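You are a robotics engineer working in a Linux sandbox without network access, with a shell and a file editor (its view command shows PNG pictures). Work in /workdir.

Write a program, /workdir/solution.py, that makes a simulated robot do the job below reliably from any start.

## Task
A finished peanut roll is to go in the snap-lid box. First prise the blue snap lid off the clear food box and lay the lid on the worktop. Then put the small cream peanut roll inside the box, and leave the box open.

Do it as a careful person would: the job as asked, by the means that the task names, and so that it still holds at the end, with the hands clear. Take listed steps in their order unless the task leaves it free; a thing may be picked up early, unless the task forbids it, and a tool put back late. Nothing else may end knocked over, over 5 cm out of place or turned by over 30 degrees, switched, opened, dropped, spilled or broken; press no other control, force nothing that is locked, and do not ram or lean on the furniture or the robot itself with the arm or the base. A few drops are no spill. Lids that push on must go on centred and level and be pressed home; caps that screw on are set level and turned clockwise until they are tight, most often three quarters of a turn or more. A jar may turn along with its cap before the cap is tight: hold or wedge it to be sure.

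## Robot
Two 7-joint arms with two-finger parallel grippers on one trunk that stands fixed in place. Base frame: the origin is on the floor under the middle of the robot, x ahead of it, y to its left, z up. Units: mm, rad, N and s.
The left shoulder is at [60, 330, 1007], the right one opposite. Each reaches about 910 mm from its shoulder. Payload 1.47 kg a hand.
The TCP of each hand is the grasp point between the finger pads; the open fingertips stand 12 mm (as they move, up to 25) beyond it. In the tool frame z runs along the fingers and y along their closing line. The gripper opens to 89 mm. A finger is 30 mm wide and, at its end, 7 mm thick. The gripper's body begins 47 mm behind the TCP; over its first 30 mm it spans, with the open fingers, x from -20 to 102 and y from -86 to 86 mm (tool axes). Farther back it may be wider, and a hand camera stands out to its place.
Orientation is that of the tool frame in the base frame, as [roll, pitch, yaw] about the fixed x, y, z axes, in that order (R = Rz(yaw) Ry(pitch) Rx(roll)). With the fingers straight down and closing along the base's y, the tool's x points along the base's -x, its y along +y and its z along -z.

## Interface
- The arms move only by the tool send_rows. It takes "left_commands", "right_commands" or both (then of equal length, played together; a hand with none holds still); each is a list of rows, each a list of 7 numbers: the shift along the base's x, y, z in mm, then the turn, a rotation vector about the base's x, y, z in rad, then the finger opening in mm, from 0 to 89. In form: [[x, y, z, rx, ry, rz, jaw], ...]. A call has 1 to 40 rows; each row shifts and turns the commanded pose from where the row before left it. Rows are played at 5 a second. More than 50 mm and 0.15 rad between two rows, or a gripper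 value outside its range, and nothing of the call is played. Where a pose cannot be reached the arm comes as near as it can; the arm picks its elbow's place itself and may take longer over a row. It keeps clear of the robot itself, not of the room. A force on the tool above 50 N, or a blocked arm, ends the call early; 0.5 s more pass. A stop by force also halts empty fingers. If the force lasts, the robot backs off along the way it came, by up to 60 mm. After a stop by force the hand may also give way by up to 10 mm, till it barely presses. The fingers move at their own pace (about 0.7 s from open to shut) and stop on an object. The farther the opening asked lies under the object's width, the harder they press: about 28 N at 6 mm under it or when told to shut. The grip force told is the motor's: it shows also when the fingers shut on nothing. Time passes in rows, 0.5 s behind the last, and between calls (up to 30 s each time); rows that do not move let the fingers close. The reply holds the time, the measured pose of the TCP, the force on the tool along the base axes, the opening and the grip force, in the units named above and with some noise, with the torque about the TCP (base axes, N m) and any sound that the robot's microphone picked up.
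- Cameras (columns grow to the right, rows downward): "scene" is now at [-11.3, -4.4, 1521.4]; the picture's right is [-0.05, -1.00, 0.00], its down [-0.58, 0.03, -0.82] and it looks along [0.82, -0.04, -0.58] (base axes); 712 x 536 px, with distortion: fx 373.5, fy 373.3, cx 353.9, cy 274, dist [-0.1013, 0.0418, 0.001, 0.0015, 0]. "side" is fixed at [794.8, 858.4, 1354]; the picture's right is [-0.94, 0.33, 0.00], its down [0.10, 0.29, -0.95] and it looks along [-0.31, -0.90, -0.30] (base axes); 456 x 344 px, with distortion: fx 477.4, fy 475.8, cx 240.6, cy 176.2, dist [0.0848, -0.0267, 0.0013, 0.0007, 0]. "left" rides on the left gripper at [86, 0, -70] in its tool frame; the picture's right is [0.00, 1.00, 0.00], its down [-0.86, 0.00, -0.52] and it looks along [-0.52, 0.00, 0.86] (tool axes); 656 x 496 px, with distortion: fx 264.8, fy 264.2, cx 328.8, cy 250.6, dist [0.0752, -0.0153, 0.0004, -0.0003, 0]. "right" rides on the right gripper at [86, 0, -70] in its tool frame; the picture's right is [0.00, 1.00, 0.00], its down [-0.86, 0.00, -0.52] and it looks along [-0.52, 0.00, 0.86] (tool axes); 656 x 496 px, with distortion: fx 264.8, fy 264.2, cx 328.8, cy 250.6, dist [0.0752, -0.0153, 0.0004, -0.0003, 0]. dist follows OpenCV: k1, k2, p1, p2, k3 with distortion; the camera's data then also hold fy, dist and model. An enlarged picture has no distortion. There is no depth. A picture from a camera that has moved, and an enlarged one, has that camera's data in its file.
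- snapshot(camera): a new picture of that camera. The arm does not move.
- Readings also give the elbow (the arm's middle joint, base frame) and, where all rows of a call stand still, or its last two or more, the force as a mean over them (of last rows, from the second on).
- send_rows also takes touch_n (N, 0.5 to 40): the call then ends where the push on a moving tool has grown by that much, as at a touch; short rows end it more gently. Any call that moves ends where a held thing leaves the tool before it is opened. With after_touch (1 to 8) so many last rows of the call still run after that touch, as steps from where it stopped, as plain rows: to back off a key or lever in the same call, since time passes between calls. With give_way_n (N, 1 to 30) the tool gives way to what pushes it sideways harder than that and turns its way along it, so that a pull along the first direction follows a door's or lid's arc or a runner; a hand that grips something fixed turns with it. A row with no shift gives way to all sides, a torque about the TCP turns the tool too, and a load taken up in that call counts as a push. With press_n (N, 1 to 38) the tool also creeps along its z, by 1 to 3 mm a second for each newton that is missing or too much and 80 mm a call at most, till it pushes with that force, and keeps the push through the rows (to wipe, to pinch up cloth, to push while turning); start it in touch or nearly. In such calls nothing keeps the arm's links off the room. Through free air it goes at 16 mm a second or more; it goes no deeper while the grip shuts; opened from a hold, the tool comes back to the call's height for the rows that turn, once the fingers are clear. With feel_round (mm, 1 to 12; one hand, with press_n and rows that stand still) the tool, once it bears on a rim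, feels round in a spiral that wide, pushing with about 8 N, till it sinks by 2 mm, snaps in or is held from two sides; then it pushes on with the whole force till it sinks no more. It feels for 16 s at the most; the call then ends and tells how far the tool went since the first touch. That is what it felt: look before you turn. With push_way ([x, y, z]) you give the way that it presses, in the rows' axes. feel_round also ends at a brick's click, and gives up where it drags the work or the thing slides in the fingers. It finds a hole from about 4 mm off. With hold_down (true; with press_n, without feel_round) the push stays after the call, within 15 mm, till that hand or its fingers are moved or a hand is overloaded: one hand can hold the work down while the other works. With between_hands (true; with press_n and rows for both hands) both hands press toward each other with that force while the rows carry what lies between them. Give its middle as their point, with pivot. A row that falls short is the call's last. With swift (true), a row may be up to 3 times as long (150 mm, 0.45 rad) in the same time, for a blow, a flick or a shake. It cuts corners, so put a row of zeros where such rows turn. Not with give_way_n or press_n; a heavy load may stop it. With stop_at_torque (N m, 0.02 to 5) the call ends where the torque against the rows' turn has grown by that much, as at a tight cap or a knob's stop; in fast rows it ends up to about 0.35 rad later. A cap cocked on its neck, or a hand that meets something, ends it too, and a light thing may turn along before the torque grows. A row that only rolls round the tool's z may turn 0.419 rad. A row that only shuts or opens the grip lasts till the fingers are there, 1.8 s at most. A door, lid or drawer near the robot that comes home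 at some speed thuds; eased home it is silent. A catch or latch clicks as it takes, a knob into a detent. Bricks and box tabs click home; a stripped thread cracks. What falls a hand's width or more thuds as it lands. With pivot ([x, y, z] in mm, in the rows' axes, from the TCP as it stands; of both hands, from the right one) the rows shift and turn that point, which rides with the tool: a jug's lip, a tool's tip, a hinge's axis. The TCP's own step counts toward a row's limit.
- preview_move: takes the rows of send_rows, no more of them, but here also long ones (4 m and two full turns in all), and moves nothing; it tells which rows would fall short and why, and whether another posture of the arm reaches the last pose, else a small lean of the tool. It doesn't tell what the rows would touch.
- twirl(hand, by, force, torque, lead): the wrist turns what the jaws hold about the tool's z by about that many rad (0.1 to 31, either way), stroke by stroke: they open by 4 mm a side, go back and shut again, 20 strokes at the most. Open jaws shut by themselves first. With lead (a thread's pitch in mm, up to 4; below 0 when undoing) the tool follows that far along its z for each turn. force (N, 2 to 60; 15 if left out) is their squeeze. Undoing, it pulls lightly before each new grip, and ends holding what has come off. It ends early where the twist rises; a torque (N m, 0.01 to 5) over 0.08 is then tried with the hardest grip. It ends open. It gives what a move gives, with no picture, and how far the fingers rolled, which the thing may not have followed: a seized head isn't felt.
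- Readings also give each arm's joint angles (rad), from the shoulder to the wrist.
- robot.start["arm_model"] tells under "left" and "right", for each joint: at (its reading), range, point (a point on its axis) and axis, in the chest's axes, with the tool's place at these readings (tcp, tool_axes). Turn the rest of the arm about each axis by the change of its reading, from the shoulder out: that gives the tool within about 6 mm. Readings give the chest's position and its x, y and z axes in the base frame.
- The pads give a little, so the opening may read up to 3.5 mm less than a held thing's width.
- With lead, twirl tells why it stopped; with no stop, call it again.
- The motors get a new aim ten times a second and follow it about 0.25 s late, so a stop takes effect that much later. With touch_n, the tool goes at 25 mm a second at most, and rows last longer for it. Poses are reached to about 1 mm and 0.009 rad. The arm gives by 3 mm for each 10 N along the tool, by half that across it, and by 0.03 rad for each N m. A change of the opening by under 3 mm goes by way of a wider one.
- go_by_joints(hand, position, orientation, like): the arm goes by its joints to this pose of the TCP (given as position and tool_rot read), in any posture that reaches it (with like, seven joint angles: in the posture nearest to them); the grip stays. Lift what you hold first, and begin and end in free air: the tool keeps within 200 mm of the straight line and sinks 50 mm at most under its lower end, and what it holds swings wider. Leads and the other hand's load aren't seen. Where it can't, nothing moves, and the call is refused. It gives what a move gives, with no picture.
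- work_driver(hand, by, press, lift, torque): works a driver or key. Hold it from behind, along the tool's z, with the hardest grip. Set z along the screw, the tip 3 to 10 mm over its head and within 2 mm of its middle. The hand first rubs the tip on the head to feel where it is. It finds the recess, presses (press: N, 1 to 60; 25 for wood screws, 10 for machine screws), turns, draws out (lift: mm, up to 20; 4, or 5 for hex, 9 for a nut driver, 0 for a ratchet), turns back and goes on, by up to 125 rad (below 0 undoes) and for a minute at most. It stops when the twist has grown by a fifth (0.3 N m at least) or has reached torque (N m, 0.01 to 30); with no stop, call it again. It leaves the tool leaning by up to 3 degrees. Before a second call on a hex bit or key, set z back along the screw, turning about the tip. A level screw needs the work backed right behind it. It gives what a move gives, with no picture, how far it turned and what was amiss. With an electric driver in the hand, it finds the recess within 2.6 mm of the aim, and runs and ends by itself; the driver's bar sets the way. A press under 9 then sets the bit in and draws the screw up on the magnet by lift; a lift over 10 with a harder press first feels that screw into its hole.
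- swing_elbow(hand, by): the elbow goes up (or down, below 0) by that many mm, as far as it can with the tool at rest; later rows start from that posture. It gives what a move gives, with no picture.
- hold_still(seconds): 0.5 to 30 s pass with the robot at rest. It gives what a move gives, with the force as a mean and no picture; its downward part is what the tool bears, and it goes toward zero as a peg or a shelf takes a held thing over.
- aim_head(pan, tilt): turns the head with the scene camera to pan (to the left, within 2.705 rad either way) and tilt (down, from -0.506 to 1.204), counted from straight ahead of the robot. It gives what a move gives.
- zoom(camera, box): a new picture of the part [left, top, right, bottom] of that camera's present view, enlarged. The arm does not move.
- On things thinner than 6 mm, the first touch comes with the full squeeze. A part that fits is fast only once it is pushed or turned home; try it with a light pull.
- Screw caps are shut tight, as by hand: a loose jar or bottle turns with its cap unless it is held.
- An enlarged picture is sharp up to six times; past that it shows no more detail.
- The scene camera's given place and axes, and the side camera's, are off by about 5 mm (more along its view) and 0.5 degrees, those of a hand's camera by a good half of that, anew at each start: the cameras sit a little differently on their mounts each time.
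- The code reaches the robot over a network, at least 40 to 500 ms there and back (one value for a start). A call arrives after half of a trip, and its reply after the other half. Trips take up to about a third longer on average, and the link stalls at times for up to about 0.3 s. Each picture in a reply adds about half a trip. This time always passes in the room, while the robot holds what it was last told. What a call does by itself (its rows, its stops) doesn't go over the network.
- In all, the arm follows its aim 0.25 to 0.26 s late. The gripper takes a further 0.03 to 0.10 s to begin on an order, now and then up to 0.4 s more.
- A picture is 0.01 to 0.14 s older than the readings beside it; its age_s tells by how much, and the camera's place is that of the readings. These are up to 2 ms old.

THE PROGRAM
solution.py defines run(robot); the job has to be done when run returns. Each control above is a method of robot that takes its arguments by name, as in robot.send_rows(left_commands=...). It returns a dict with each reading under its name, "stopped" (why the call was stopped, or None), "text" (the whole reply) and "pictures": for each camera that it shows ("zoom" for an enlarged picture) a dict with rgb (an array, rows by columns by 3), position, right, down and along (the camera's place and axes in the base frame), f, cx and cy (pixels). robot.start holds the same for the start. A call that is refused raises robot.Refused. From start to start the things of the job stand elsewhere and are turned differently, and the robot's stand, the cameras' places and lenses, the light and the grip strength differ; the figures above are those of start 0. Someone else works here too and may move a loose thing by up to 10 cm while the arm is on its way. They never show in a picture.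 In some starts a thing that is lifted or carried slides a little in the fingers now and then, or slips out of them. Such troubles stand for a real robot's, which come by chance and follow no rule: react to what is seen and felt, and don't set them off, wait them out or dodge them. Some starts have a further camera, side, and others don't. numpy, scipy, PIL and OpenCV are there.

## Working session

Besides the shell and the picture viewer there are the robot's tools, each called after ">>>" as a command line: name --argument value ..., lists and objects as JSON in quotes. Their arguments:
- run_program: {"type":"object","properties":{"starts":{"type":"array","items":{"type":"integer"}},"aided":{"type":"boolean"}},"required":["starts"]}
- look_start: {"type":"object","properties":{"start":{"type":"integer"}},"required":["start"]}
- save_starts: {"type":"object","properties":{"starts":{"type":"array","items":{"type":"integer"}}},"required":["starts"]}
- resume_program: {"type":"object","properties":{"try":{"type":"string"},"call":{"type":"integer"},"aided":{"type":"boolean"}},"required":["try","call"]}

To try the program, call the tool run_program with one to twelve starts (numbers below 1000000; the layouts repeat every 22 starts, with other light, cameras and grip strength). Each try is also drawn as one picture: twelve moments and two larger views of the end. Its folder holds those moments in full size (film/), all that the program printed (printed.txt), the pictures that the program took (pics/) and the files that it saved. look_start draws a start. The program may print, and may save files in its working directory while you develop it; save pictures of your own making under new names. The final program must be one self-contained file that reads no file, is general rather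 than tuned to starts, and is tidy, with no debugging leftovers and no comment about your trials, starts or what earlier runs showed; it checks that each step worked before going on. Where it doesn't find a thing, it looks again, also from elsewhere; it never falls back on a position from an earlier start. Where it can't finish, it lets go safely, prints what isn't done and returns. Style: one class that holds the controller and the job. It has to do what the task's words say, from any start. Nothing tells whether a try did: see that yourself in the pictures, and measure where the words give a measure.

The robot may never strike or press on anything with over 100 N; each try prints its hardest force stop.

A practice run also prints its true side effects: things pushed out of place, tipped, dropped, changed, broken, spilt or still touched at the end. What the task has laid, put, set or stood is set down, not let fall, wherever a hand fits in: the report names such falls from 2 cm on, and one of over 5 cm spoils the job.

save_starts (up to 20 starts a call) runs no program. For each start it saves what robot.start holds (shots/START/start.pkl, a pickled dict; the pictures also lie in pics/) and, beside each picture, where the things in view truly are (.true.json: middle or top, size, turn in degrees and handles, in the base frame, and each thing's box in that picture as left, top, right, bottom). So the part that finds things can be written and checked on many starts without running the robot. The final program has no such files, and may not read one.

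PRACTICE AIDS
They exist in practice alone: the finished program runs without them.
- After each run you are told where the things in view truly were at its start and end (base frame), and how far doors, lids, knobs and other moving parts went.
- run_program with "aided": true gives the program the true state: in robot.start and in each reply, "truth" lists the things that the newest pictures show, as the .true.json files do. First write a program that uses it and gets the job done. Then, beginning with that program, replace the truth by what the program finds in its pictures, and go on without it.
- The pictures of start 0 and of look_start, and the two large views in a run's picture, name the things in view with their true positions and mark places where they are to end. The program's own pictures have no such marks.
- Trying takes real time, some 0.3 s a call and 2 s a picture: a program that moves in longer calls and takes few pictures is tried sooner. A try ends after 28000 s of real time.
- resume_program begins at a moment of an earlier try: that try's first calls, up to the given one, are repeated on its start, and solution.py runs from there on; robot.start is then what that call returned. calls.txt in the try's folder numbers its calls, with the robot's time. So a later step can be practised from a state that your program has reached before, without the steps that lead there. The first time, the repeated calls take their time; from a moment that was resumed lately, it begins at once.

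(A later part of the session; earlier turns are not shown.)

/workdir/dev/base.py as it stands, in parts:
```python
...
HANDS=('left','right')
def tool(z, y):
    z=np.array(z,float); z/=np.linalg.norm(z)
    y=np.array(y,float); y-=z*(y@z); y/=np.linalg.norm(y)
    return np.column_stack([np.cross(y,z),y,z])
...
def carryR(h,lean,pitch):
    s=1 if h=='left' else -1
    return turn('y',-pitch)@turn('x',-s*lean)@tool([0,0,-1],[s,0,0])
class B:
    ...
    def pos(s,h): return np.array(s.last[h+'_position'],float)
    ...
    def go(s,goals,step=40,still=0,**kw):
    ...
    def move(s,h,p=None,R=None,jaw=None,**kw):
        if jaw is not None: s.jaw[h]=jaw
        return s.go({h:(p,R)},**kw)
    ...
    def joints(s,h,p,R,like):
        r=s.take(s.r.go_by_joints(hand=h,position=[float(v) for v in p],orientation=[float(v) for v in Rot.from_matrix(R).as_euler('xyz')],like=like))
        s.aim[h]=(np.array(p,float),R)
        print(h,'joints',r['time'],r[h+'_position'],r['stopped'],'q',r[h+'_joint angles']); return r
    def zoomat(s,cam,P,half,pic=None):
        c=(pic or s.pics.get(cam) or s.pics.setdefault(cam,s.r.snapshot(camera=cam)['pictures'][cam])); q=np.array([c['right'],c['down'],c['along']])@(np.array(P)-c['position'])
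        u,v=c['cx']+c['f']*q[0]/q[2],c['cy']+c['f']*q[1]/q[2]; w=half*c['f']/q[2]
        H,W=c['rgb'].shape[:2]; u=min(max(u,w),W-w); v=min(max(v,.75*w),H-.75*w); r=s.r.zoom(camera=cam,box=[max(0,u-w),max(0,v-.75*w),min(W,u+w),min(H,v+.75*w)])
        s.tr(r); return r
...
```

View /workdir/dev/m.jpg

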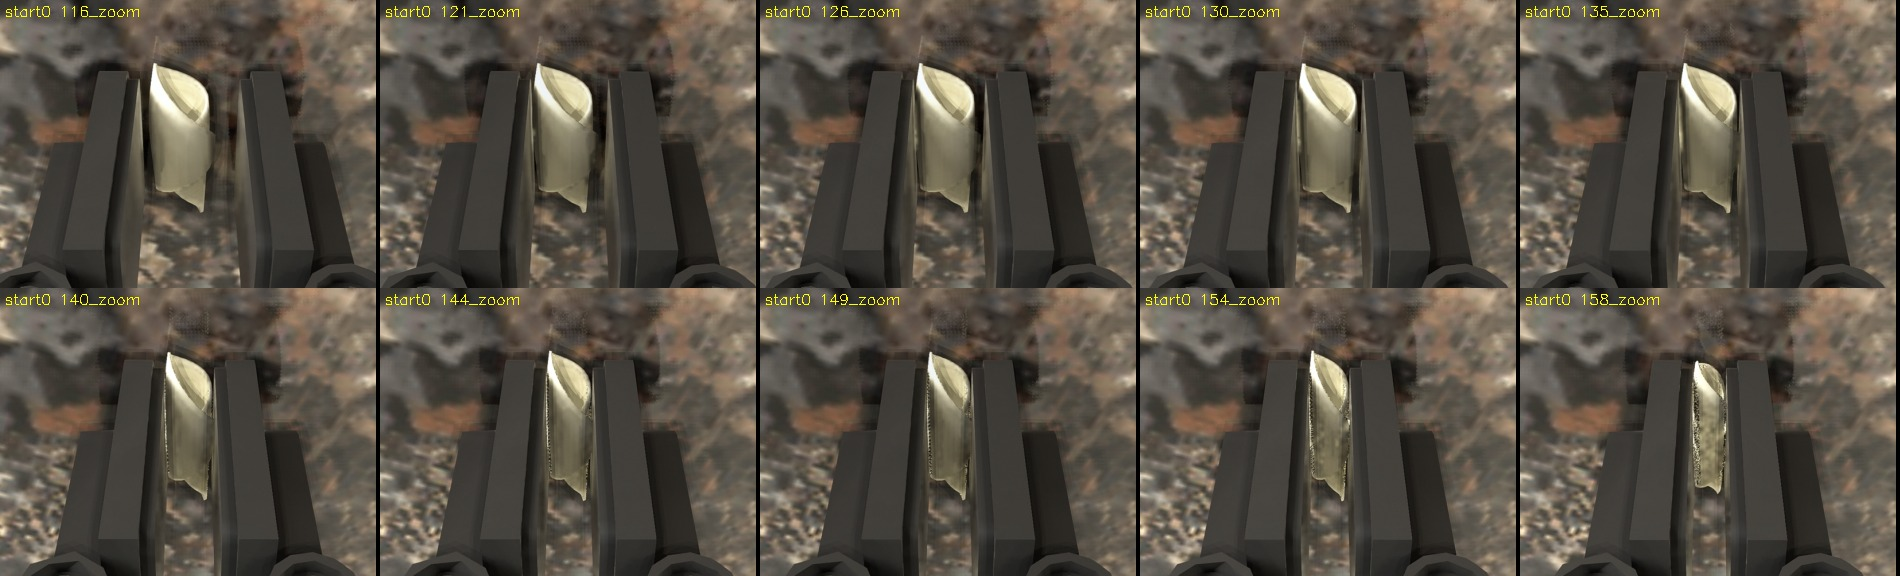

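```bash
cd /workdir; cat dev/base.py > solution.py; cat >> solution.py <<'EOF'
def run(robot):
    b=B(robot)
    S={'left':1,'right':-1}
    b.jaw={'left':0,'right':0}
    b.go({h:([400,S[h]*230,1150],None) for h in HANDS})
    for h in HANDS:
        b.joints(h,[450,S[h]*200,1120],carryR(h,0,12),[0.4,-0.2,-0.1,2.0,0.1,1.0,1.7])
    for x in (500,560):
        b.go({h:([x,S[h]*170,1110],carryR(h,0,12)) for h in HANDS},still=1)
        for h in HANDS: robot.snapshot(camera=h)
    if abs(robot.start['left_position'][0]-378.8)<0.2 and abs(robot.start['left_position'][2]-1143.5)<0.2:
        b.move('right',[450,-350,1120])
        z=np.array([-0.5,0,-0.866]); z=np.array([-0.35,0,-0.94])
        R=tool(z,[0,-1,0]); print(R)
        b.move('left',[470,60,1150],R)
        for w in (0,12,24,34,89):
            b.move('left',jaw=w,still=3)
            b.zoomat('scene',b.pos('left')+R@[0,0,-45],130)
            pickle.dump(b.last,open(f'pose{w}.pkl','wb'))
EOF
```

```text
(no output)
```

>>> run_program --starts '[0,2,6,7,10,11,13,15,16,17,19,8]' --aided true

```text
start 0: the program ran to its end; ended at 39 s after 22 calls; force stops 0; side effects: none; picture: runs/011_start0/film.png
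truly, at the start (base frame, mm): food box middle [600.0, -177.0, 900.0], turned 0.0 degrees; frying cupboard worktop top [758.0, -280.0, 870.0], turned -90.0 degrees; dropped peanut roll middle [511.0, 70.0, 875.0], turned 111.0 degrees; lid middle [600.0, -177.0, 929.0], turned 0.0 degrees; kitchen scale tare button middle [512.0, 445.0, 929.0], slid to -0.0 (shut 0.0, open 2.0)
truly, at the end (base frame, mm): food box middle [600.0, -177.0, 900.0], turned 0.0 degrees; frying cupboard worktop top [758.0, -280.0, 870.0], turned -90.0 degrees; dropped peanut roll middle [511.0, 70.0, 875.0], turned 111.0 degrees; lid middle [600.0, -177.0, 929.0], turned 0.0 degrees; deep fryer heat dial middle [591.0, -705.0, 960.0], turned to 270.0 degrees (shut 270.0, open 0.0); fryer basket middle [692.0, -640.0, 1023.0], turned -90.0 degrees; kitchen scale tare button middle [512.0, 445.0, 929.0], slid to -0.0 (shut 0.0, open 2.0)
truly, parts that move: kitchen scale tare button slides from 0 (shut) to 2 (open) mm: -0 at the start, -0 to -0 on the way, -0 at the end; deep fryer heat dial turns from 270 (shut) to 0 (open) degrees: 270 at the start, 270 to 270 on the way, 270 at the end
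left 2.3 [401.5, 228.2, 1150.0] err [ 1.5 -1.8  0. ] F [0.0, 0.1, -0.5] w 0.1  []
right 2.3 [399.2, -231.4, 1150.8] err [-0.8 -1.4  0.8] F [-0.1, 1.0, 0.5] w 0.0  []
left joints 9.2 [449.9, 199.9, 1120.1] None q [0.136, -0.386, 0.18, 2.033, 0.002, 1.29, 1.88]
right joints 15.2 [449.7, -200.3, 1120.4] None q [0.171, -0.382, 0.15, 2.03, -0.009, 1.295, 1.888]
left 16.6 [499.7, 170.9, 1109.6] err [-0.3  0.9 -0.4] F [0.1, 0.3, 0.9] w 0.1  []
right 16.6 [499.8, -168.9, 1108.8] err [-0.2  1.1 -1.2] F [-0.4, -0.2, -0.2] w 0.0  []
left 19.3 [560.7, 168.9, 1108.6] err [ 0.7 -1.1 -1.4] F [-1.2, -0.3, -0.6] w 0.1  []
right 19.3 [560.5, -169.2, 1109.3] err [ 0.5  0.8 -0.7] F [-0.3, -0.9, -0.6] w 0.0  []
right 23.1 [451.5, -349.4, 1118.4] err [ 1.5  0.6 -1.6] F [0.2, 0.1, 0.7] w 0.0  []
[[ 0.93714605  0.         -0.34893736]
 [ 0.         -1.          0.        ]
 [-0.34893736  0.         -0.93714605]]
left 26.6 [469.8, 60.4, 1150.3] err [-0.2  0.4  0.3] F [-0.7, -1.0, 1.2] w 0.1  []
left 28.2 [469.7, 60.9, 1149.7] err [-0.3  0.9 -0.3] F [-0.01, 0.11, 0.06] w 0.1  []
    [('food box', [600.0, -177.0, 900.0], 0.0, 0, [870.0, 931.0]), ('dropped peanut roll', [511.0, 70.0, 875.0], 111.0, 6, [869.0, 880.0]), ('lid', [600.0, -177.0, 929.0], 0.0, 0, [921.0, 938.0])]
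left 31.1 [469.7, 60.9, 1149.7] err [-0.3  0.9 -0.3] F [-0.04, -0.15, -0.15] w 11.8  []
    [('food box', [600.0, -177.0, 900.0], 0.0, 0, [870.0, 931.0]), ('dropped peanut roll', [511.0, 70.0, 875.0], 111.0, 6, [869.0, 880.0]), ('lid', [600.0, -177.0, 929.0], 0.0, 0, [921.0, 938.0])]
left 33.6 [469.7, 60.9, 1149.7] err [-0.3  0.9 -0.3] F [-0.14, 0.0, -0.15] w 23.9  []
    [('food box', [600.0, -177.0, 900.0], 0.0, 0, [870.0, 931.0]), ('dropped peanut roll', [511.0, 70.0, 875.0], 111.0, 6, [869.0, 880.0]), ('lid', [600.0, -177.0, 929.0], 0.0, 0, [921.0, 938.0])]
left 36.0 [469.7, 60.9, 1149.7] err [-0.3  0.9 -0.3] F [-0.01, 0.03, 0.01] w 34.1  []
    [('food box', [600.0, -177.0, 900.0], 0.0, 0, [870.0, 931.0]), ('dropped peanut roll', [511.0, 70.0, 875.0], 111.0, 6, [869.0, 880.0]), ('lid', [600.0, -177.0, 929.0], 0.0, 0, [921.0, 938.0])]
left 38.6 [469.7, 60.9, 1149.7] err [-0.3  0.9 -0.3] F [0.21, -0.13, 0.08] w 88.9  []
    [('food box', [600.0, -177.0, 900.0], 0.0, 0, [870.0, 931.0]), ('dropped peanut roll', [511.0, 70.0, 875.0], 111.0, 6, [869.0, 880.0]), ('lid', [600.0, -177.0, 929.0], 0.0, 0, [921.0, 938.0])]

start 2: the program ran to its end; ended at 16 s after 9 calls; force stops 0; side effects: none; picture: runs/011_start2/film.png
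truly, at the start (base frame, mm): food box middle [650.0, 47.0, 900.0], turned 0.0 degrees; frying cupboard worktop top [808.0, -230.0, 870.0], turned -90.0 degrees; dropped peanut roll middle [702.0, 324.0, 875.0], turned 2.0 degrees; lid middle [650.0, 47.0, 929.0], turned 0.0 degrees; kitchen scale tare button middle [562.0, 495.0, 929.0], slid to -0.0 (shut 0.0, open 2.0)
truly, at the end (base frame, mm): food box middle [650.0, 47.0, 900.0], turned 0.0 degrees; frying cupboard worktop top [808.0, -230.0, 870.0], turned -90.0 degrees; dropped peanut roll middle [702.0, 324.0, 875.0], turned 2.0 degrees; lid middle [650.0, 47.0, 929.0], turned 0.0 degrees; kitchen scale tare button middle [562.0, 495.0, 929.0], slid to -0.0 (shut 0.0, open 2.0); colander middle [900.0, -250.0, 932.0], turned 0.0 degrees; kitchen scale middle [648.0, 550.0, 919.0], turned -90.0 degrees
truly, parts that move: kitchen scale tare button slides from 0 (shut) to 2 (open) mm: -0 at the start, -0 to -0 on the way, -0 at the end
left 1.7 [400.4, 230.2, 1150.4] err [0.4 0.2 0.4] F [0.8, 0.2, 0.1] w 0.1  []
right 1.7 [402.2, -230.1, 1151.0] err [ 2.2 -0.1  1. ] F [-0.3, 0.1, -1.0] w 0.0  []
left joints 7.3 [449.9, 200.7, 1119.9] None q [0.19, -0.386, 0.133, 2.039, -0.012, 1.285, 1.89]
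right joints 13.3 [450.1, -200.1, 1120.3] None q [0.157, -0.387, 0.162, 2.037, -0.005, 1.286, 1.885]
left 14.4 [499.1, 170.3, 1108.8] err [-0.9  0.3 -1.2] F [-0.2, -0.9, -0.2] w 0.1  []
right 14.4 [500.1, -170.9, 1109.6] err [ 0.1 -0.9 -0.4] F [-0.4, 0.2, -0.6] w 0.0  []
left 16.0 [560.7, 171.0, 1109.5] err [ 0.7  1.  -0.5] F [-0.6, -0.3, 0.0] w 0.1  []
right 16.0 [560.7, -171.1, 1111.0] err [ 0.7 -1.1  1. ] F [-0.1, -0.1, 1.0] w 0.0  []

start 6: the program ran to its end; ended at 17 s after 9 calls; force stops 0; side effects: none; picture: runs/011_start6/film.png
truly, at the start (base frame, mm): food box middle [600.0, -178.0, 900.0], turned 0.0 degrees; frying cupboard worktop top [758.0, -230.0, 870.0], turned -90.0 degrees; dropped peanut roll middle [602.0, -3.0, 875.0], turned 55.0 degrees; lid middle [600.0, -178.0, 929.0], turned 0.0 degrees
truly, at the end (base frame, mm): food box middle [600.0, -178.0, 900.0], turned 0.0 degrees; frying cupboard worktop top [758.0, -230.0, 870.0], turned -90.0 degrees; dropped peanut roll middle [602.0, -3.0, 875.0], turned 55.0 degrees; lid middle [600.0, -178.0, 929.0], turned 0.0 degrees; colander middle [850.0, -250.0, 932.0], turned 0.0 degrees; kitchen scale tare button middle [512.0, 495.0, 929.0], slid to -0.0 (shut 0.0, open 2.0); kitchen roll middle [958.0, 92.0, 985.0], turned 0.0 degrees; kitchen scale middle [598.0, 550.0, 919.0], turned -90.0 degrees
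truly, parts that move: kitchen scale tare button slides from 0 (shut) to 2 (open) mm: -0 at the start, -0 to -0 on the way, -0 at the end
left 1.7 [400.1, 232.1, 1149.3] err [ 0.1  2.1 -0.7] F [0.1, -1.0, 0.4] w 0.2  []
right 1.7 [401.6, -230.8, 1149.3] err [ 1.6 -0.8 -0.7] F [0.7, 0.3, -0.6] w 0.0  []
left joints 7.8 [449.9, 200.4, 1120.1] None q [0.148, -0.389, 0.168, 2.04, 0.0, 1.283, 1.878]
right joints 13.6 [449.6, -199.8, 1120.0] None q [0.168, -0.384, 0.154, 2.035, -0.007, 1.29, 1.89]
left 14.8 [499.5, 168.1, 1108.0] err [-0.5 -1.9 -2. ] F [0.5, -0.1, 0.1] w 0.2  []
right 14.8 [500.6, -170.7, 1108.7] err [ 0.6 -0.7 -1.3] F [1.3, -0.4, 0.2] w 0.0  []
left 16.8 [559.3, 170.3, 1109.3] err [-0.7  0.3 -0.7] F [-1.1, 0.2, 0.4] w 0.2  []
right 16.8 [561.1, -168.9, 1109.8] err [ 1.1  1.1 -0.2] F [-0.2, 0.0, -0.3] w 0.0  []

start 7: the program ran to its end; ended at 16 s after 9 calls; force stops 0; side effects: none; picture: runs/011_start7/film.png
truly, at the start (base frame, mm): food box middle [594.0, 0.0, 900.0], turned 0.0 degrees; frying cupboard worktop top [808.0, -230.0, 870.0], turned -90.0 degrees; dropped peanut roll middle [594.0, 327.0, 875.0], turned 104.0 degrees; lid middle [594.0, 0.0, 929.0], turned 0.0 degrees; kitchen scale tare button middle [562.0, 495.0, 929.0], slid to -0.0 (shut 0.0, open 2.0)
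truly, at the end (base frame, mm): food box middle [594.0, 0.0, 900.0], turned 0.0 degrees; frying cupboard worktop top [808.0, -230.0, 870.0], turned -90.0 degrees; dropped peanut roll middle [594.0, 327.0, 875.0], turned 104.0 degrees; lid middle [594.0, 0.0, 929.0], turned 0.0 degrees; kitchen scale tare button middle [562.0, 495.0, 929.0], slid to -0.0 (shut 0.0, open 2.0); colander middle [900.0, -250.0, 932.0], turned 0.0 degrees; kitchen roll middle [952.0, 270.0, 985.0], turned 0.0 degrees; kitchen scale middle [648.0, 550.0, 919.0], turned -90.0 degrees
truly, parts that move: kitchen scale tare button slides from 0 (shut) to 2 (open) mm: -0 at the start, -0 to -0 on the way, -0 at the end
left 1.4 [399.7, 230.4, 1150.6] err [-0.3  0.4  0.6] F [-0.2, 0.4, 0.4] w 0.1  []
right 1.4 [399.7, -230.3, 1150.3] err [-0.3 -0.3  0.3] F [0.8, -0.4, -0.4] w 0.0  []
left joints 7.3 [449.6, 200.2, 1119.7] None q [0.159, -0.386, 0.159, 2.037, -0.003, 1.29, 1.883]
right joints 13.2 [450.3, -200.3, 1120.2] None q [0.159, -0.384, 0.159, 2.035, -0.005, 1.288, 1.883]
left 14.3 [499.2, 170.4, 1109.5] err [-0.8  0.4 -0.5] F [-0.2, -0.6, -0.2] w 0.1  []
right 14.3 [499.9, -168.8, 1107.9] err [-0.1  1.2 -2.1] F [-0.8, -0.8, -1.0] w 0.0  []
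left 15.9 [560.3, 170.3, 1110.7] err [0.3 0.3 0.7] F [0.1, -0.2, -0.5] w 0.1  []
right 15.9 [560.1, -169.7, 1109.5] err [ 0.1  0.3 -0.5] F [-1.0, -0.2, 0.6] w 0.0  []

start 10: the program ran to its end; ended at 18 s after 9 calls; force stops 0; side effects: none; picture: runs/011_start10/film.png
truly, at the start (base frame, mm): food box middle [600.0, -110.0, 900.0], turned 0.0 degrees; frying cupboard worktop top [758.0, -280.0, 870.0], turned -90.0 degrees; dropped peanut roll middle [480.0, 167.0, 875.0], turned 81.0 degrees; lid middle [600.0, -110.0, 929.0], turned 0.0 degrees; kitchen scale tare button middle [512.0, 445.0, 929.0], slid to -0.0 (shut 0.0, open 2.0)
truly, at the end (base frame, mm): food box middle [600.0, -110.0, 900.0], turned 0.0 degrees; frying cupboard worktop top [758.0, -280.0, 870.0], turned -90.0 degrees; dropped peanut roll middle [480.0, 167.0, 875.0], turned 81.0 degrees; lid middle [600.0, -110.0, 929.0], turned 0.0 degrees; kitchen scale tare button middle [512.0, 445.0, 929.0], slid to -0.0 (shut 0.0, open 2.0); colander middle [850.0, -300.0, 932.0], turned 0.0 degrees; kitchen scale middle [598.0, 500.0, 919.0], turned -90.0 degrees; kitchen roll middle [958.0, 160.0, 985.0], turned 0.0 degrees
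truly, parts that move: kitchen scale tare button slides from 0 (shut) to 2 (open) mm: -0 at the start, -0 to -0 on the way, -0 at the end
left 1.3 [401.9, 230.6, 1150.1] err [1.9 0.6 0.1] F [-0.5, -0.1, 0.1] w 0.0  []
right 1.3 [400.9, -231.6, 1150.9] err [ 0.9 -1.6  0.9] F [0.0, -0.4, -0.1] w 0.1  []
left joints 7.4 [450.6, 199.7, 1119.7] None q [0.157, -0.382, 0.161, 2.033, -0.003, 1.288, 1.888]
right joints 13.2 [450.6, -199.8, 1120.3] None q [0.197, -0.38, 0.129, 2.032, -0.016, 1.29, 1.895]
left 14.6 [497.5, 169.6, 1108.7] err [-2.5 -0.4 -1.3] F [-0.1, -0.7, -0.2] w 0.0  []
right 14.6 [500.1, -169.5, 1107.6] err [ 0.1  0.5 -2.4] F [0.1, 0.2, 0.5] w 0.1  []
left 16.9 [558.6, 170.6, 1110.7] err [-1.4  0.6  0.7] F [-0.7, 0.7, -0.4] w 0.0  []
right 16.9 [558.8, -172.0, 1109.9] err [-1.2 -2.  -0.1] F [0.1, 0.2, -0.7] w 0.1  []

start 11: the program ran to its end; ended at 19 s after 9 calls; force stops 0; side effects: none; picture: runs/011_start11/film.png
truly, at the start (base frame, mm): food box middle [600.0, -53.0, 900.0], turned 0.0 degrees; frying cupboard worktop top [758.0, -330.0, 870.0], turned -90.0 degrees; dropped peanut roll middle [547.0, -154.0, 875.0], turned -90.0 degrees; lid middle [600.0, -53.0, 929.0], turned 0.0 degrees; kitchen scale tare button middle [512.0, 395.0, 929.0], slid to -0.0 (shut 0.0, open 2.0)
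truly, at the end (base frame, mm): food box middle [600.0, -53.0, 900.0], turned 0.0 degrees; frying cupboard worktop top [758.0, -330.0, 870.0], turned -90.0 degrees; dropped peanut roll middle [547.0, -154.0, 875.0], turned -90.0 degrees; lid middle [600.0, -53.0, 929.0], turned 0.0 degrees; kitchen scale tare button middle [512.0, 395.0, 929.0], slid to -0.0 (shut 0.0, open 2.0); kitchen scale middle [598.0, 450.0, 919.0], turned -90.0 degrees; colander middle [850.0, -350.0, 932.0], turned 0.0 degrees; kitchen roll middle [958.0, 217.0, 985.0], turned 0.0 degrees; lid middle [908.0, 410.0, 1029.0], turned -90.0 degrees; flour jar middle [908.0, 410.0, 971.0], turned -90.0 degrees
truly, parts that move: kitchen scale tare button slides from 0 (shut) to 2 (open) mm: -0 at the start, -0 to -0 on the way, -0 at the end
left 1.6 [400.5, 231.0, 1149.3] err [ 0.5  1.  -0.7] F [-0.2, 0.0, 0.3] w 0.0  []
right 1.6 [400.6, -230.9, 1148.0] err [ 0.6 -0.9 -2. ] F [0.7, -0.3, -0.2] w 0.0  []
left joints 7.6 [449.9, 200.4, 1119.7] None q [0.141, -0.387, 0.175, 2.037, 0.002, 1.286, 1.88]
right joints 13.6 [450.2, -199.8, 1119.8] None q [0.194, -0.384, 0.133, 2.039, -0.014, 1.283, 1.894]
left 15.1 [500.5, 170.5, 1111.1] err [0.5 0.5 1.1] F [0.8, -0.1, 0.3] w 0.0  []
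right 15.1 [501.5, -169.5, 1109.3] err [ 1.5  0.5 -0.7] F [0.7, -0.2, -0.6] w 0.0  []
left 17.6 [560.8, 169.9, 1111.1] err [ 0.8 -0.1  1.1] F [0.0, 0.9, 0.4] w 0.0  []
right 17.6 [560.5, -170.2, 1111.0] err [ 0.5 -0.2  1. ] F [-0.6, -0.1, 0.2] w 0.0  []

start 13: the program ran to its end; ended at 18 s after 9 calls; force stops 0; side effects: none; picture: runs/011_start13/film.png
truly, at the start (base frame, mm): food box middle [600.0, -193.0, 900.0], turned 0.0 degrees; frying cupboard worktop top [758.0, -330.0, 870.0], turned -90.0 degrees; dropped peanut roll middle [671.0, -101.0, 875.0], turned 113.0 degrees; lid middle [600.0, -193.0, 929.0], turned 0.0 degrees
truly, at the end (base frame, mm): food box middle [600.0, -193.0, 900.0], turned 0.0 degrees; frying cupboard worktop top [758.0, -330.0, 870.0], turned -90.0 degrees; dropped peanut roll middle [671.0, -101.0, 875.0], turned 113.0 degrees; lid middle [600.0, -193.0, 929.0], turned 0.0 degrees; kitchen scale tare button middle [512.0, 395.0, 929.0], slid to -0.0 (shut 0.0, open 2.0); kitchen scale middle [598.0, 450.0, 919.0], turned -90.0 degrees; colander middle [850.0, -350.0, 932.0], turned 0.0 degrees; kitchen roll middle [958.0, 77.0, 985.0], turned 0.0 degrees; lid middle [908.0, 410.0, 1029.0], turned -90.0 degrees; flour jar middle [908.0, 410.0, 971.0], turned -90.0 degrees
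truly, parts that move: kitchen scale tare button slides from 0 (shut) to 2 (open) mm: -0 at the start, -0 to -0 on the way, -0 at the end
left 1.9 [400.6, 230.5, 1150.6] err [0.6 0.5 0.6] F [0.0, -1.3, 0.5] w 0.0  []
right 1.9 [399.8, -229.8, 1149.1] err [-0.2  0.2 -0.9] F [0.3, -0.5, -0.1] w 0.0  []
left joints 8.1 [449.8, 199.5, 1120.3] None q [0.134, -0.391, 0.18, 2.039, 0.007, 1.283, 1.876]
right joints 14.0 [450.0, -200.1, 1119.7] None q [0.173, -0.38, 0.15, 2.03, -0.012, 1.293, 1.894]
left 15.4 [499.5, 170.3, 1109.0] err [-0.5  0.3 -1. ] F [0.0, -0.4, -0.4] w 0.0  []
right 15.4 [500.2, -169.4, 1109.7] err [ 0.2  0.6 -0.3] F [-0.1, 0.5, -0.6] w 0.0  []
left 17.6 [559.9, 169.2, 1109.5] err [-0.1 -0.8 -0.5] F [0.0, -1.4, 0.3] w 0.0  []
right 17.6 [562.1, -170.6, 1109.9] err [ 2.1 -0.6 -0.1] F [-0.1, 0.7, 0.2] w 0.0  []

start 15: the program ran to its end; ended at 18 s after 9 calls; force stops 0; side effects: none; picture: runs/011_start15/film.png
truly, at the start (base frame, mm): food box middle [600.0, -143.0, 900.0], turned 0.0 degrees; frying cupboard worktop top [758.0, -330.0, 870.0], turned -90.0 degrees; dropped peanut roll middle [563.0, -244.0, 875.0], turned 144.0 degrees; lid middle [600.0, -143.0, 929.0], turned 0.0 degrees
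truly, at the end (base frame, mm): food box middle [600.0, -143.0, 900.0], turned 0.0 degrees; frying cupboard worktop top [758.0, -330.0, 870.0], turned -90.0 degrees; dropped peanut roll middle [563.0, -244.0, 875.0], turned 144.0 degrees; lid middle [600.0, -143.0, 929.0], turned 0.0 degrees; kitchen scale tare button middle [512.0, 395.0, 929.0], slid to -0.0 (shut 0.0, open 2.0); kitchen scale middle [598.0, 450.0, 919.0], turned -90.0 degrees; colander middle [850.0, -350.0, 932.0], turned 0.0 degrees; kitchen roll middle [958.0, 127.0, 985.0], turned 0.0 degrees; lid middle [908.0, 410.0, 1029.0], turned -90.0 degrees; flour jar middle [908.0, 410.0, 971.0], turned -90.0 degrees
truly, parts that move: kitchen scale tare button slides from 0 (shut) to 2 (open) mm: -0 at the start, -0 to -0 on the way, -0 at the end
left 1.8 [399.9, 228.2, 1147.9] err [-0.1 -1.8 -2.1] F [-0.2, 0.2, -0.7] w 0.2  []
right 1.8 [402.3, -232.4, 1150.5] err [ 2.3 -2.4  0.5] F [-0.1, -0.4, -0.4] w 0.0  []
left joints 8.0 [450.2, 200.4, 1120.4] None q [0.143, -0.384, 0.173, 2.033, 0.0, 1.29, 1.881]
right joints 13.8 [450.1, -200.4, 1119.9] None q [0.176, -0.387, 0.143, 2.04, -0.007, 1.283, 1.885]
left 15.2 [500.4, 169.7, 1108.0] err [ 0.4 -0.3 -2. ] F [0.9, -0.6, -0.1] w 0.2  []
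right 15.2 [498.1, -172.0, 1108.8] err [-1.9 -2.  -1.2] F [-0.3, 0.2, -0.1] w 0.0  []
left 17.5 [559.3, 172.1, 1109.5] err [-0.7  2.1 -0.5] F [0.1, -0.9, -0.3] w 0.2  []
right 17.5 [560.5, -172.6, 1111.5] err [ 0.5 -2.6  1.5] F [0.7, 0.1, -0.3] w 0.0  []

start 16: the program ran to its end; ended at 16 s after 9 calls; force stops 0; side effects: none; picture: runs/011_start16/film.png
truly, at the start (base frame, mm): food box middle [556.0, -50.0, 900.0], turned 0.0 degrees; frying cupboard worktop top [758.0, -280.0, 870.0], turned -90.0 degrees; dropped peanut roll middle [726.0, 104.0, 875.0], turned -169.0 degrees; lid middle [556.0, -50.0, 929.0], turned 0.0 degrees
truly, at the end (base frame, mm): food box middle [556.0, -50.0, 900.0], turned 0.0 degrees; frying cupboard worktop top [758.0, -280.0, 870.0], turned -90.0 degrees; dropped peanut roll middle [726.0, 104.0, 875.0], turned -169.0 degrees; lid middle [556.0, -50.0, 929.0], turned 0.0 degrees; kitchen scale tare button middle [512.0, 445.0, 929.0], slid to -0.0 (shut 0.0, open 2.0); colander middle [850.0, -300.0, 932.0], turned 0.0 degrees; kitchen roll middle [914.0, 220.0, 985.0], turned 0.0 degrees; kitchen scale middle [598.0, 500.0, 919.0], turned -90.0 degrees
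truly, parts that move: kitchen scale tare button slides from 0 (shut) to 2 (open) mm: -0 at the start, -0 to -0 on the way, -0 at the end
left 1.4 [398.5, 230.4, 1149.3] err [-1.5  0.4 -0.7] F [-1.0, -0.4, -0.1] w 0.0  []
right 1.4 [400.7, -230.9, 1150.0] err [ 0.7 -0.9  0. ] F [-0.1, -0.4, 0.0] w 0.4  []
left joints 7.2 [449.8, 200.1, 1119.9] None q [0.169, -0.386, 0.15, 2.037, -0.005, 1.288, 1.885]
right joints 13.0 [450.0, -199.9, 1120.0] None q [0.141, -0.391, 0.175, 2.04, 0.002, 1.281, 1.878]
left 14.3 [500.0, 168.5, 1110.7] err [ 0.  -1.5  0.7] F [-0.6, -1.0, -0.5] w 0.0  []
right 14.3 [501.0, -170.1, 1109.9] err [ 1.  -0.1 -0.1] F [-0.3, 0.7, -0.1] w 0.4  []
left 15.8 [559.9, 170.5, 1109.8] err [-0.1  0.5 -0.2] F [-0.3, 0.1, 0.4] w 0.0  []
right 15.8 [560.5, -171.1, 1108.2] err [ 0.5 -1.1 -1.8] F [0.4, -0.3, 0.4] w 0.4  []

start 17: the program ran to its end; ended at 16 s after 9 calls; force stops 0; side effects: none; picture: runs/011_start17/film.png
truly, at the start (base frame, mm): food box middle [527.0, -50.0, 900.0], turned 0.0 degrees; frying cupboard worktop top [758.0, -280.0, 870.0], turned -90.0 degrees; dropped peanut roll middle [507.0, 35.0, 875.0], turned -179.0 degrees; lid middle [527.0, -50.0, 929.0], turned 0.0 degrees; kitchen scale tare button middle [512.0, 445.0, 929.0], slid to -0.0 (shut 0.0, open 2.0)
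truly, at the end (base frame, mm): food box middle [527.0, -50.0, 900.0], turned 0.0 degrees; frying cupboard worktop top [758.0, -280.0, 870.0], turned -90.0 degrees; dropped peanut roll middle [507.0, 35.0, 875.0], turned -179.0 degrees; lid middle [527.0, -50.0, 929.0], turned 0.0 degrees; kitchen scale tare button middle [512.0, 445.0, 929.0], slid to -0.0 (shut 0.0, open 2.0); kitchen roll middle [885.0, 220.0, 985.0], turned 0.0 degrees; colander middle [850.0, -300.0, 932.0], turned 0.0 degrees; kitchen scale middle [598.0, 500.0, 919.0], turned -90.0 degrees
truly, parts that move: kitchen scale tare button slides from 0 (shut) to 2 (open) mm: -0 at the start, -0 to -0 on the way, -0 at the end
left 1.4 [397.8, 228.1, 1149.3] err [-2.2 -1.9 -0.7] F [-0.4, 0.3, 0.0] w 0.1  []
right 1.4 [400.6, -230.5, 1150.4] err [ 0.6 -0.5  0.4] F [-0.5, 0.1, -0.2] w 0.0  []
left joints 7.3 [450.0, 200.0, 1120.2] None q [0.129, -0.386, 0.183, 2.033, 0.005, 1.29, 1.878]
right joints 13.0 [450.0, -199.9, 1119.8] None q [0.187, -0.38, 0.138, 2.033, -0.012, 1.29, 1.892]
left 14.2 [499.8, 169.2, 1108.8] err [-0.2 -0.8 -1.2] F [0.3, 0.3, 0.4] w 0.1  []
right 14.2 [500.0, -170.5, 1109.2] err [ 0.  -0.5 -0.8] F [-0.1, -0.7, -0.8] w 0.0  []
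left 15.7 [560.2, 169.2, 1109.1] err [ 0.2 -0.8 -0.9] F [0.5, -0.6, 0.4] w 0.1  []
right 15.7 [559.5, -171.0, 1109.8] err [-0.5 -1.  -0.2] F [0.1, -0.2, -0.6] w 0.0  []

start 19: the program ran to its end; ended at 18 s after 9 calls; force stops 0; side effects: none; picture: runs/011_start19/film.png
truly, at the start (base frame, mm): food box middle [650.0, -183.0, 900.0], turned 0.0 degrees; frying cupboard worktop top [808.0, -280.0, 870.0], turned -90.0 degrees; dropped peanut roll middle [695.0, 90.0, 875.0], turned 88.0 degrees; lid middle [650.0, -183.0, 929.0], turned 0.0 degrees
truly, at the end (base frame, mm): food box middle [650.0, -183.0, 900.0], turned 0.0 degrees; frying cupboard worktop top [808.0, -280.0, 870.0], turned -90.0 degrees; dropped peanut roll middle [695.0, 90.0, 875.0], turned 88.0 degrees; lid middle [650.0, -183.0, 929.0], turned 0.0 degrees; kitchen scale tare button middle [562.0, 445.0, 929.0], slid to -0.0 (shut 0.0, open 2.0); kitchen scale middle [648.0, 500.0, 919.0], turned -90.0 degrees; colander middle [900.0, -300.0, 932.0], turned 0.0 degrees
truly, parts that move: kitchen scale tare button slides from 0 (shut) to 2 (open) mm: -0 at the start, -0 to -0 on the way, -0 at the end
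left 2.3 [401.0, 229.8, 1150.5] err [ 1.  -0.2  0.5] F [-0.2, -0.5, -0.1] w 0.0  []
right 2.3 [399.2, -230.3, 1149.9] err [-0.8 -0.3 -0.1] F [0.1, -0.1, -0.2] w 0.0  []
left joints 8.3 [450.0, 199.7, 1120.2] None q [0.171, -0.382, 0.15, 2.033, -0.005, 1.29, 1.887]
right joints 14.1 [449.7, -199.9, 1119.8] None q [0.183, -0.382, 0.141, 2.035, -0.012, 1.292, 1.888]
left 16.1 [499.3, 170.3, 1109.7] err [-0.7  0.3 -0.3] F [0.0, -0.9, -0.9] w 0.0  []
right 16.1 [500.1, -170.2, 1109.3] err [ 0.1 -0.2 -0.7] F [0.3, 0.9, -0.2] w 0.0  []
left 17.9 [559.8, 170.3, 1110.4] err [-0.2  0.3  0.4] F [0.6, -0.8, 0.4] w 0.0  []
right 17.9 [559.9, -169.9, 1109.1] err [-0.1  0.1 -0.9] F [0.8, 0.6, 0.2] w 0.0  []

start 8: the program ran to its end; ended at 17 s after 9 calls; force stops 0; side effects: none; picture: runs/011_start8/film.png
truly, at the start (base frame, mm): food box middle [592.0, -50.0, 900.0], turned 0.0 degrees; frying cupboard worktop top [808.0, -280.0, 870.0], turned -90.0 degrees; dropped peanut roll middle [553.0, 290.0, 875.0], turned -99.0 degrees; lid middle [592.0, -50.0, 929.0], turned 0.0 degrees; kitchen scale tare button middle [562.0, 445.0, 929.0], slid to -0.0 (shut 0.0, open 2.0)
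truly, at the end (base frame, mm): food box middle [592.0, -50.0, 900.0], turned 0.0 degrees; frying cupboard worktop top [808.0, -280.0, 870.0], turned -90.0 degrees; dropped peanut roll middle [553.0, 290.0, 875.0], turned -99.0 degrees; lid middle [592.0, -50.0, 929.0], turned 0.0 degrees; kitchen scale tare button middle [562.0, 445.0, 929.0], slid to -0.0 (shut 0.0, open 2.0); kitchen scale middle [648.0, 500.0, 919.0], turned -90.0 degrees; kitchen roll middle [950.0, 220.0, 985.0], turned 0.0 degrees; colander middle [900.0, -300.0, 932.0], turned 0.0 degrees
truly, parts that move: kitchen scale tare button slides from 0 (shut) to 2 (open) mm: -0 at the start, -0 to -0 on the way, -0 at the end
left 1.3 [399.0, 232.3, 1150.6] err [-1.   2.3  0.6] F [-0.4, -0.7, -0.5] w 0.0  []
right 1.3 [398.0, -229.1, 1150.0] err [-2.   0.9  0. ] F [-0.1, 0.1, -0.1] w 0.0  []
left joints 7.1 [449.8, 200.1, 1119.6] None q [0.15, -0.389, 0.168, 2.04, -0.002, 1.281, 1.883]
right joints 13.0 [450.0, -200.3, 1120.2] None q [0.157, -0.386, 0.162, 2.035, -0.005, 1.286, 1.887]
left 14.4 [501.7, 170.9, 1111.4] err [1.7 0.9 1.4] F [0.1, -0.2, -0.6] w 0.0  []
right 14.4 [499.6, -169.0, 1110.1] err [-0.4  1.   0.1] F [0.9, -0.7, 0.0] w 0.0  []
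left 16.3 [559.3, 170.3, 1111.7] err [-0.7  0.3  1.7] F [0.1, 0.0, 0.2] w 0.0  []
right 16.3 [560.7, -170.2, 1110.3] err [ 0.7 -0.2  0.3] F [0.2, -0.1, -0.2] w 0.0  []
```

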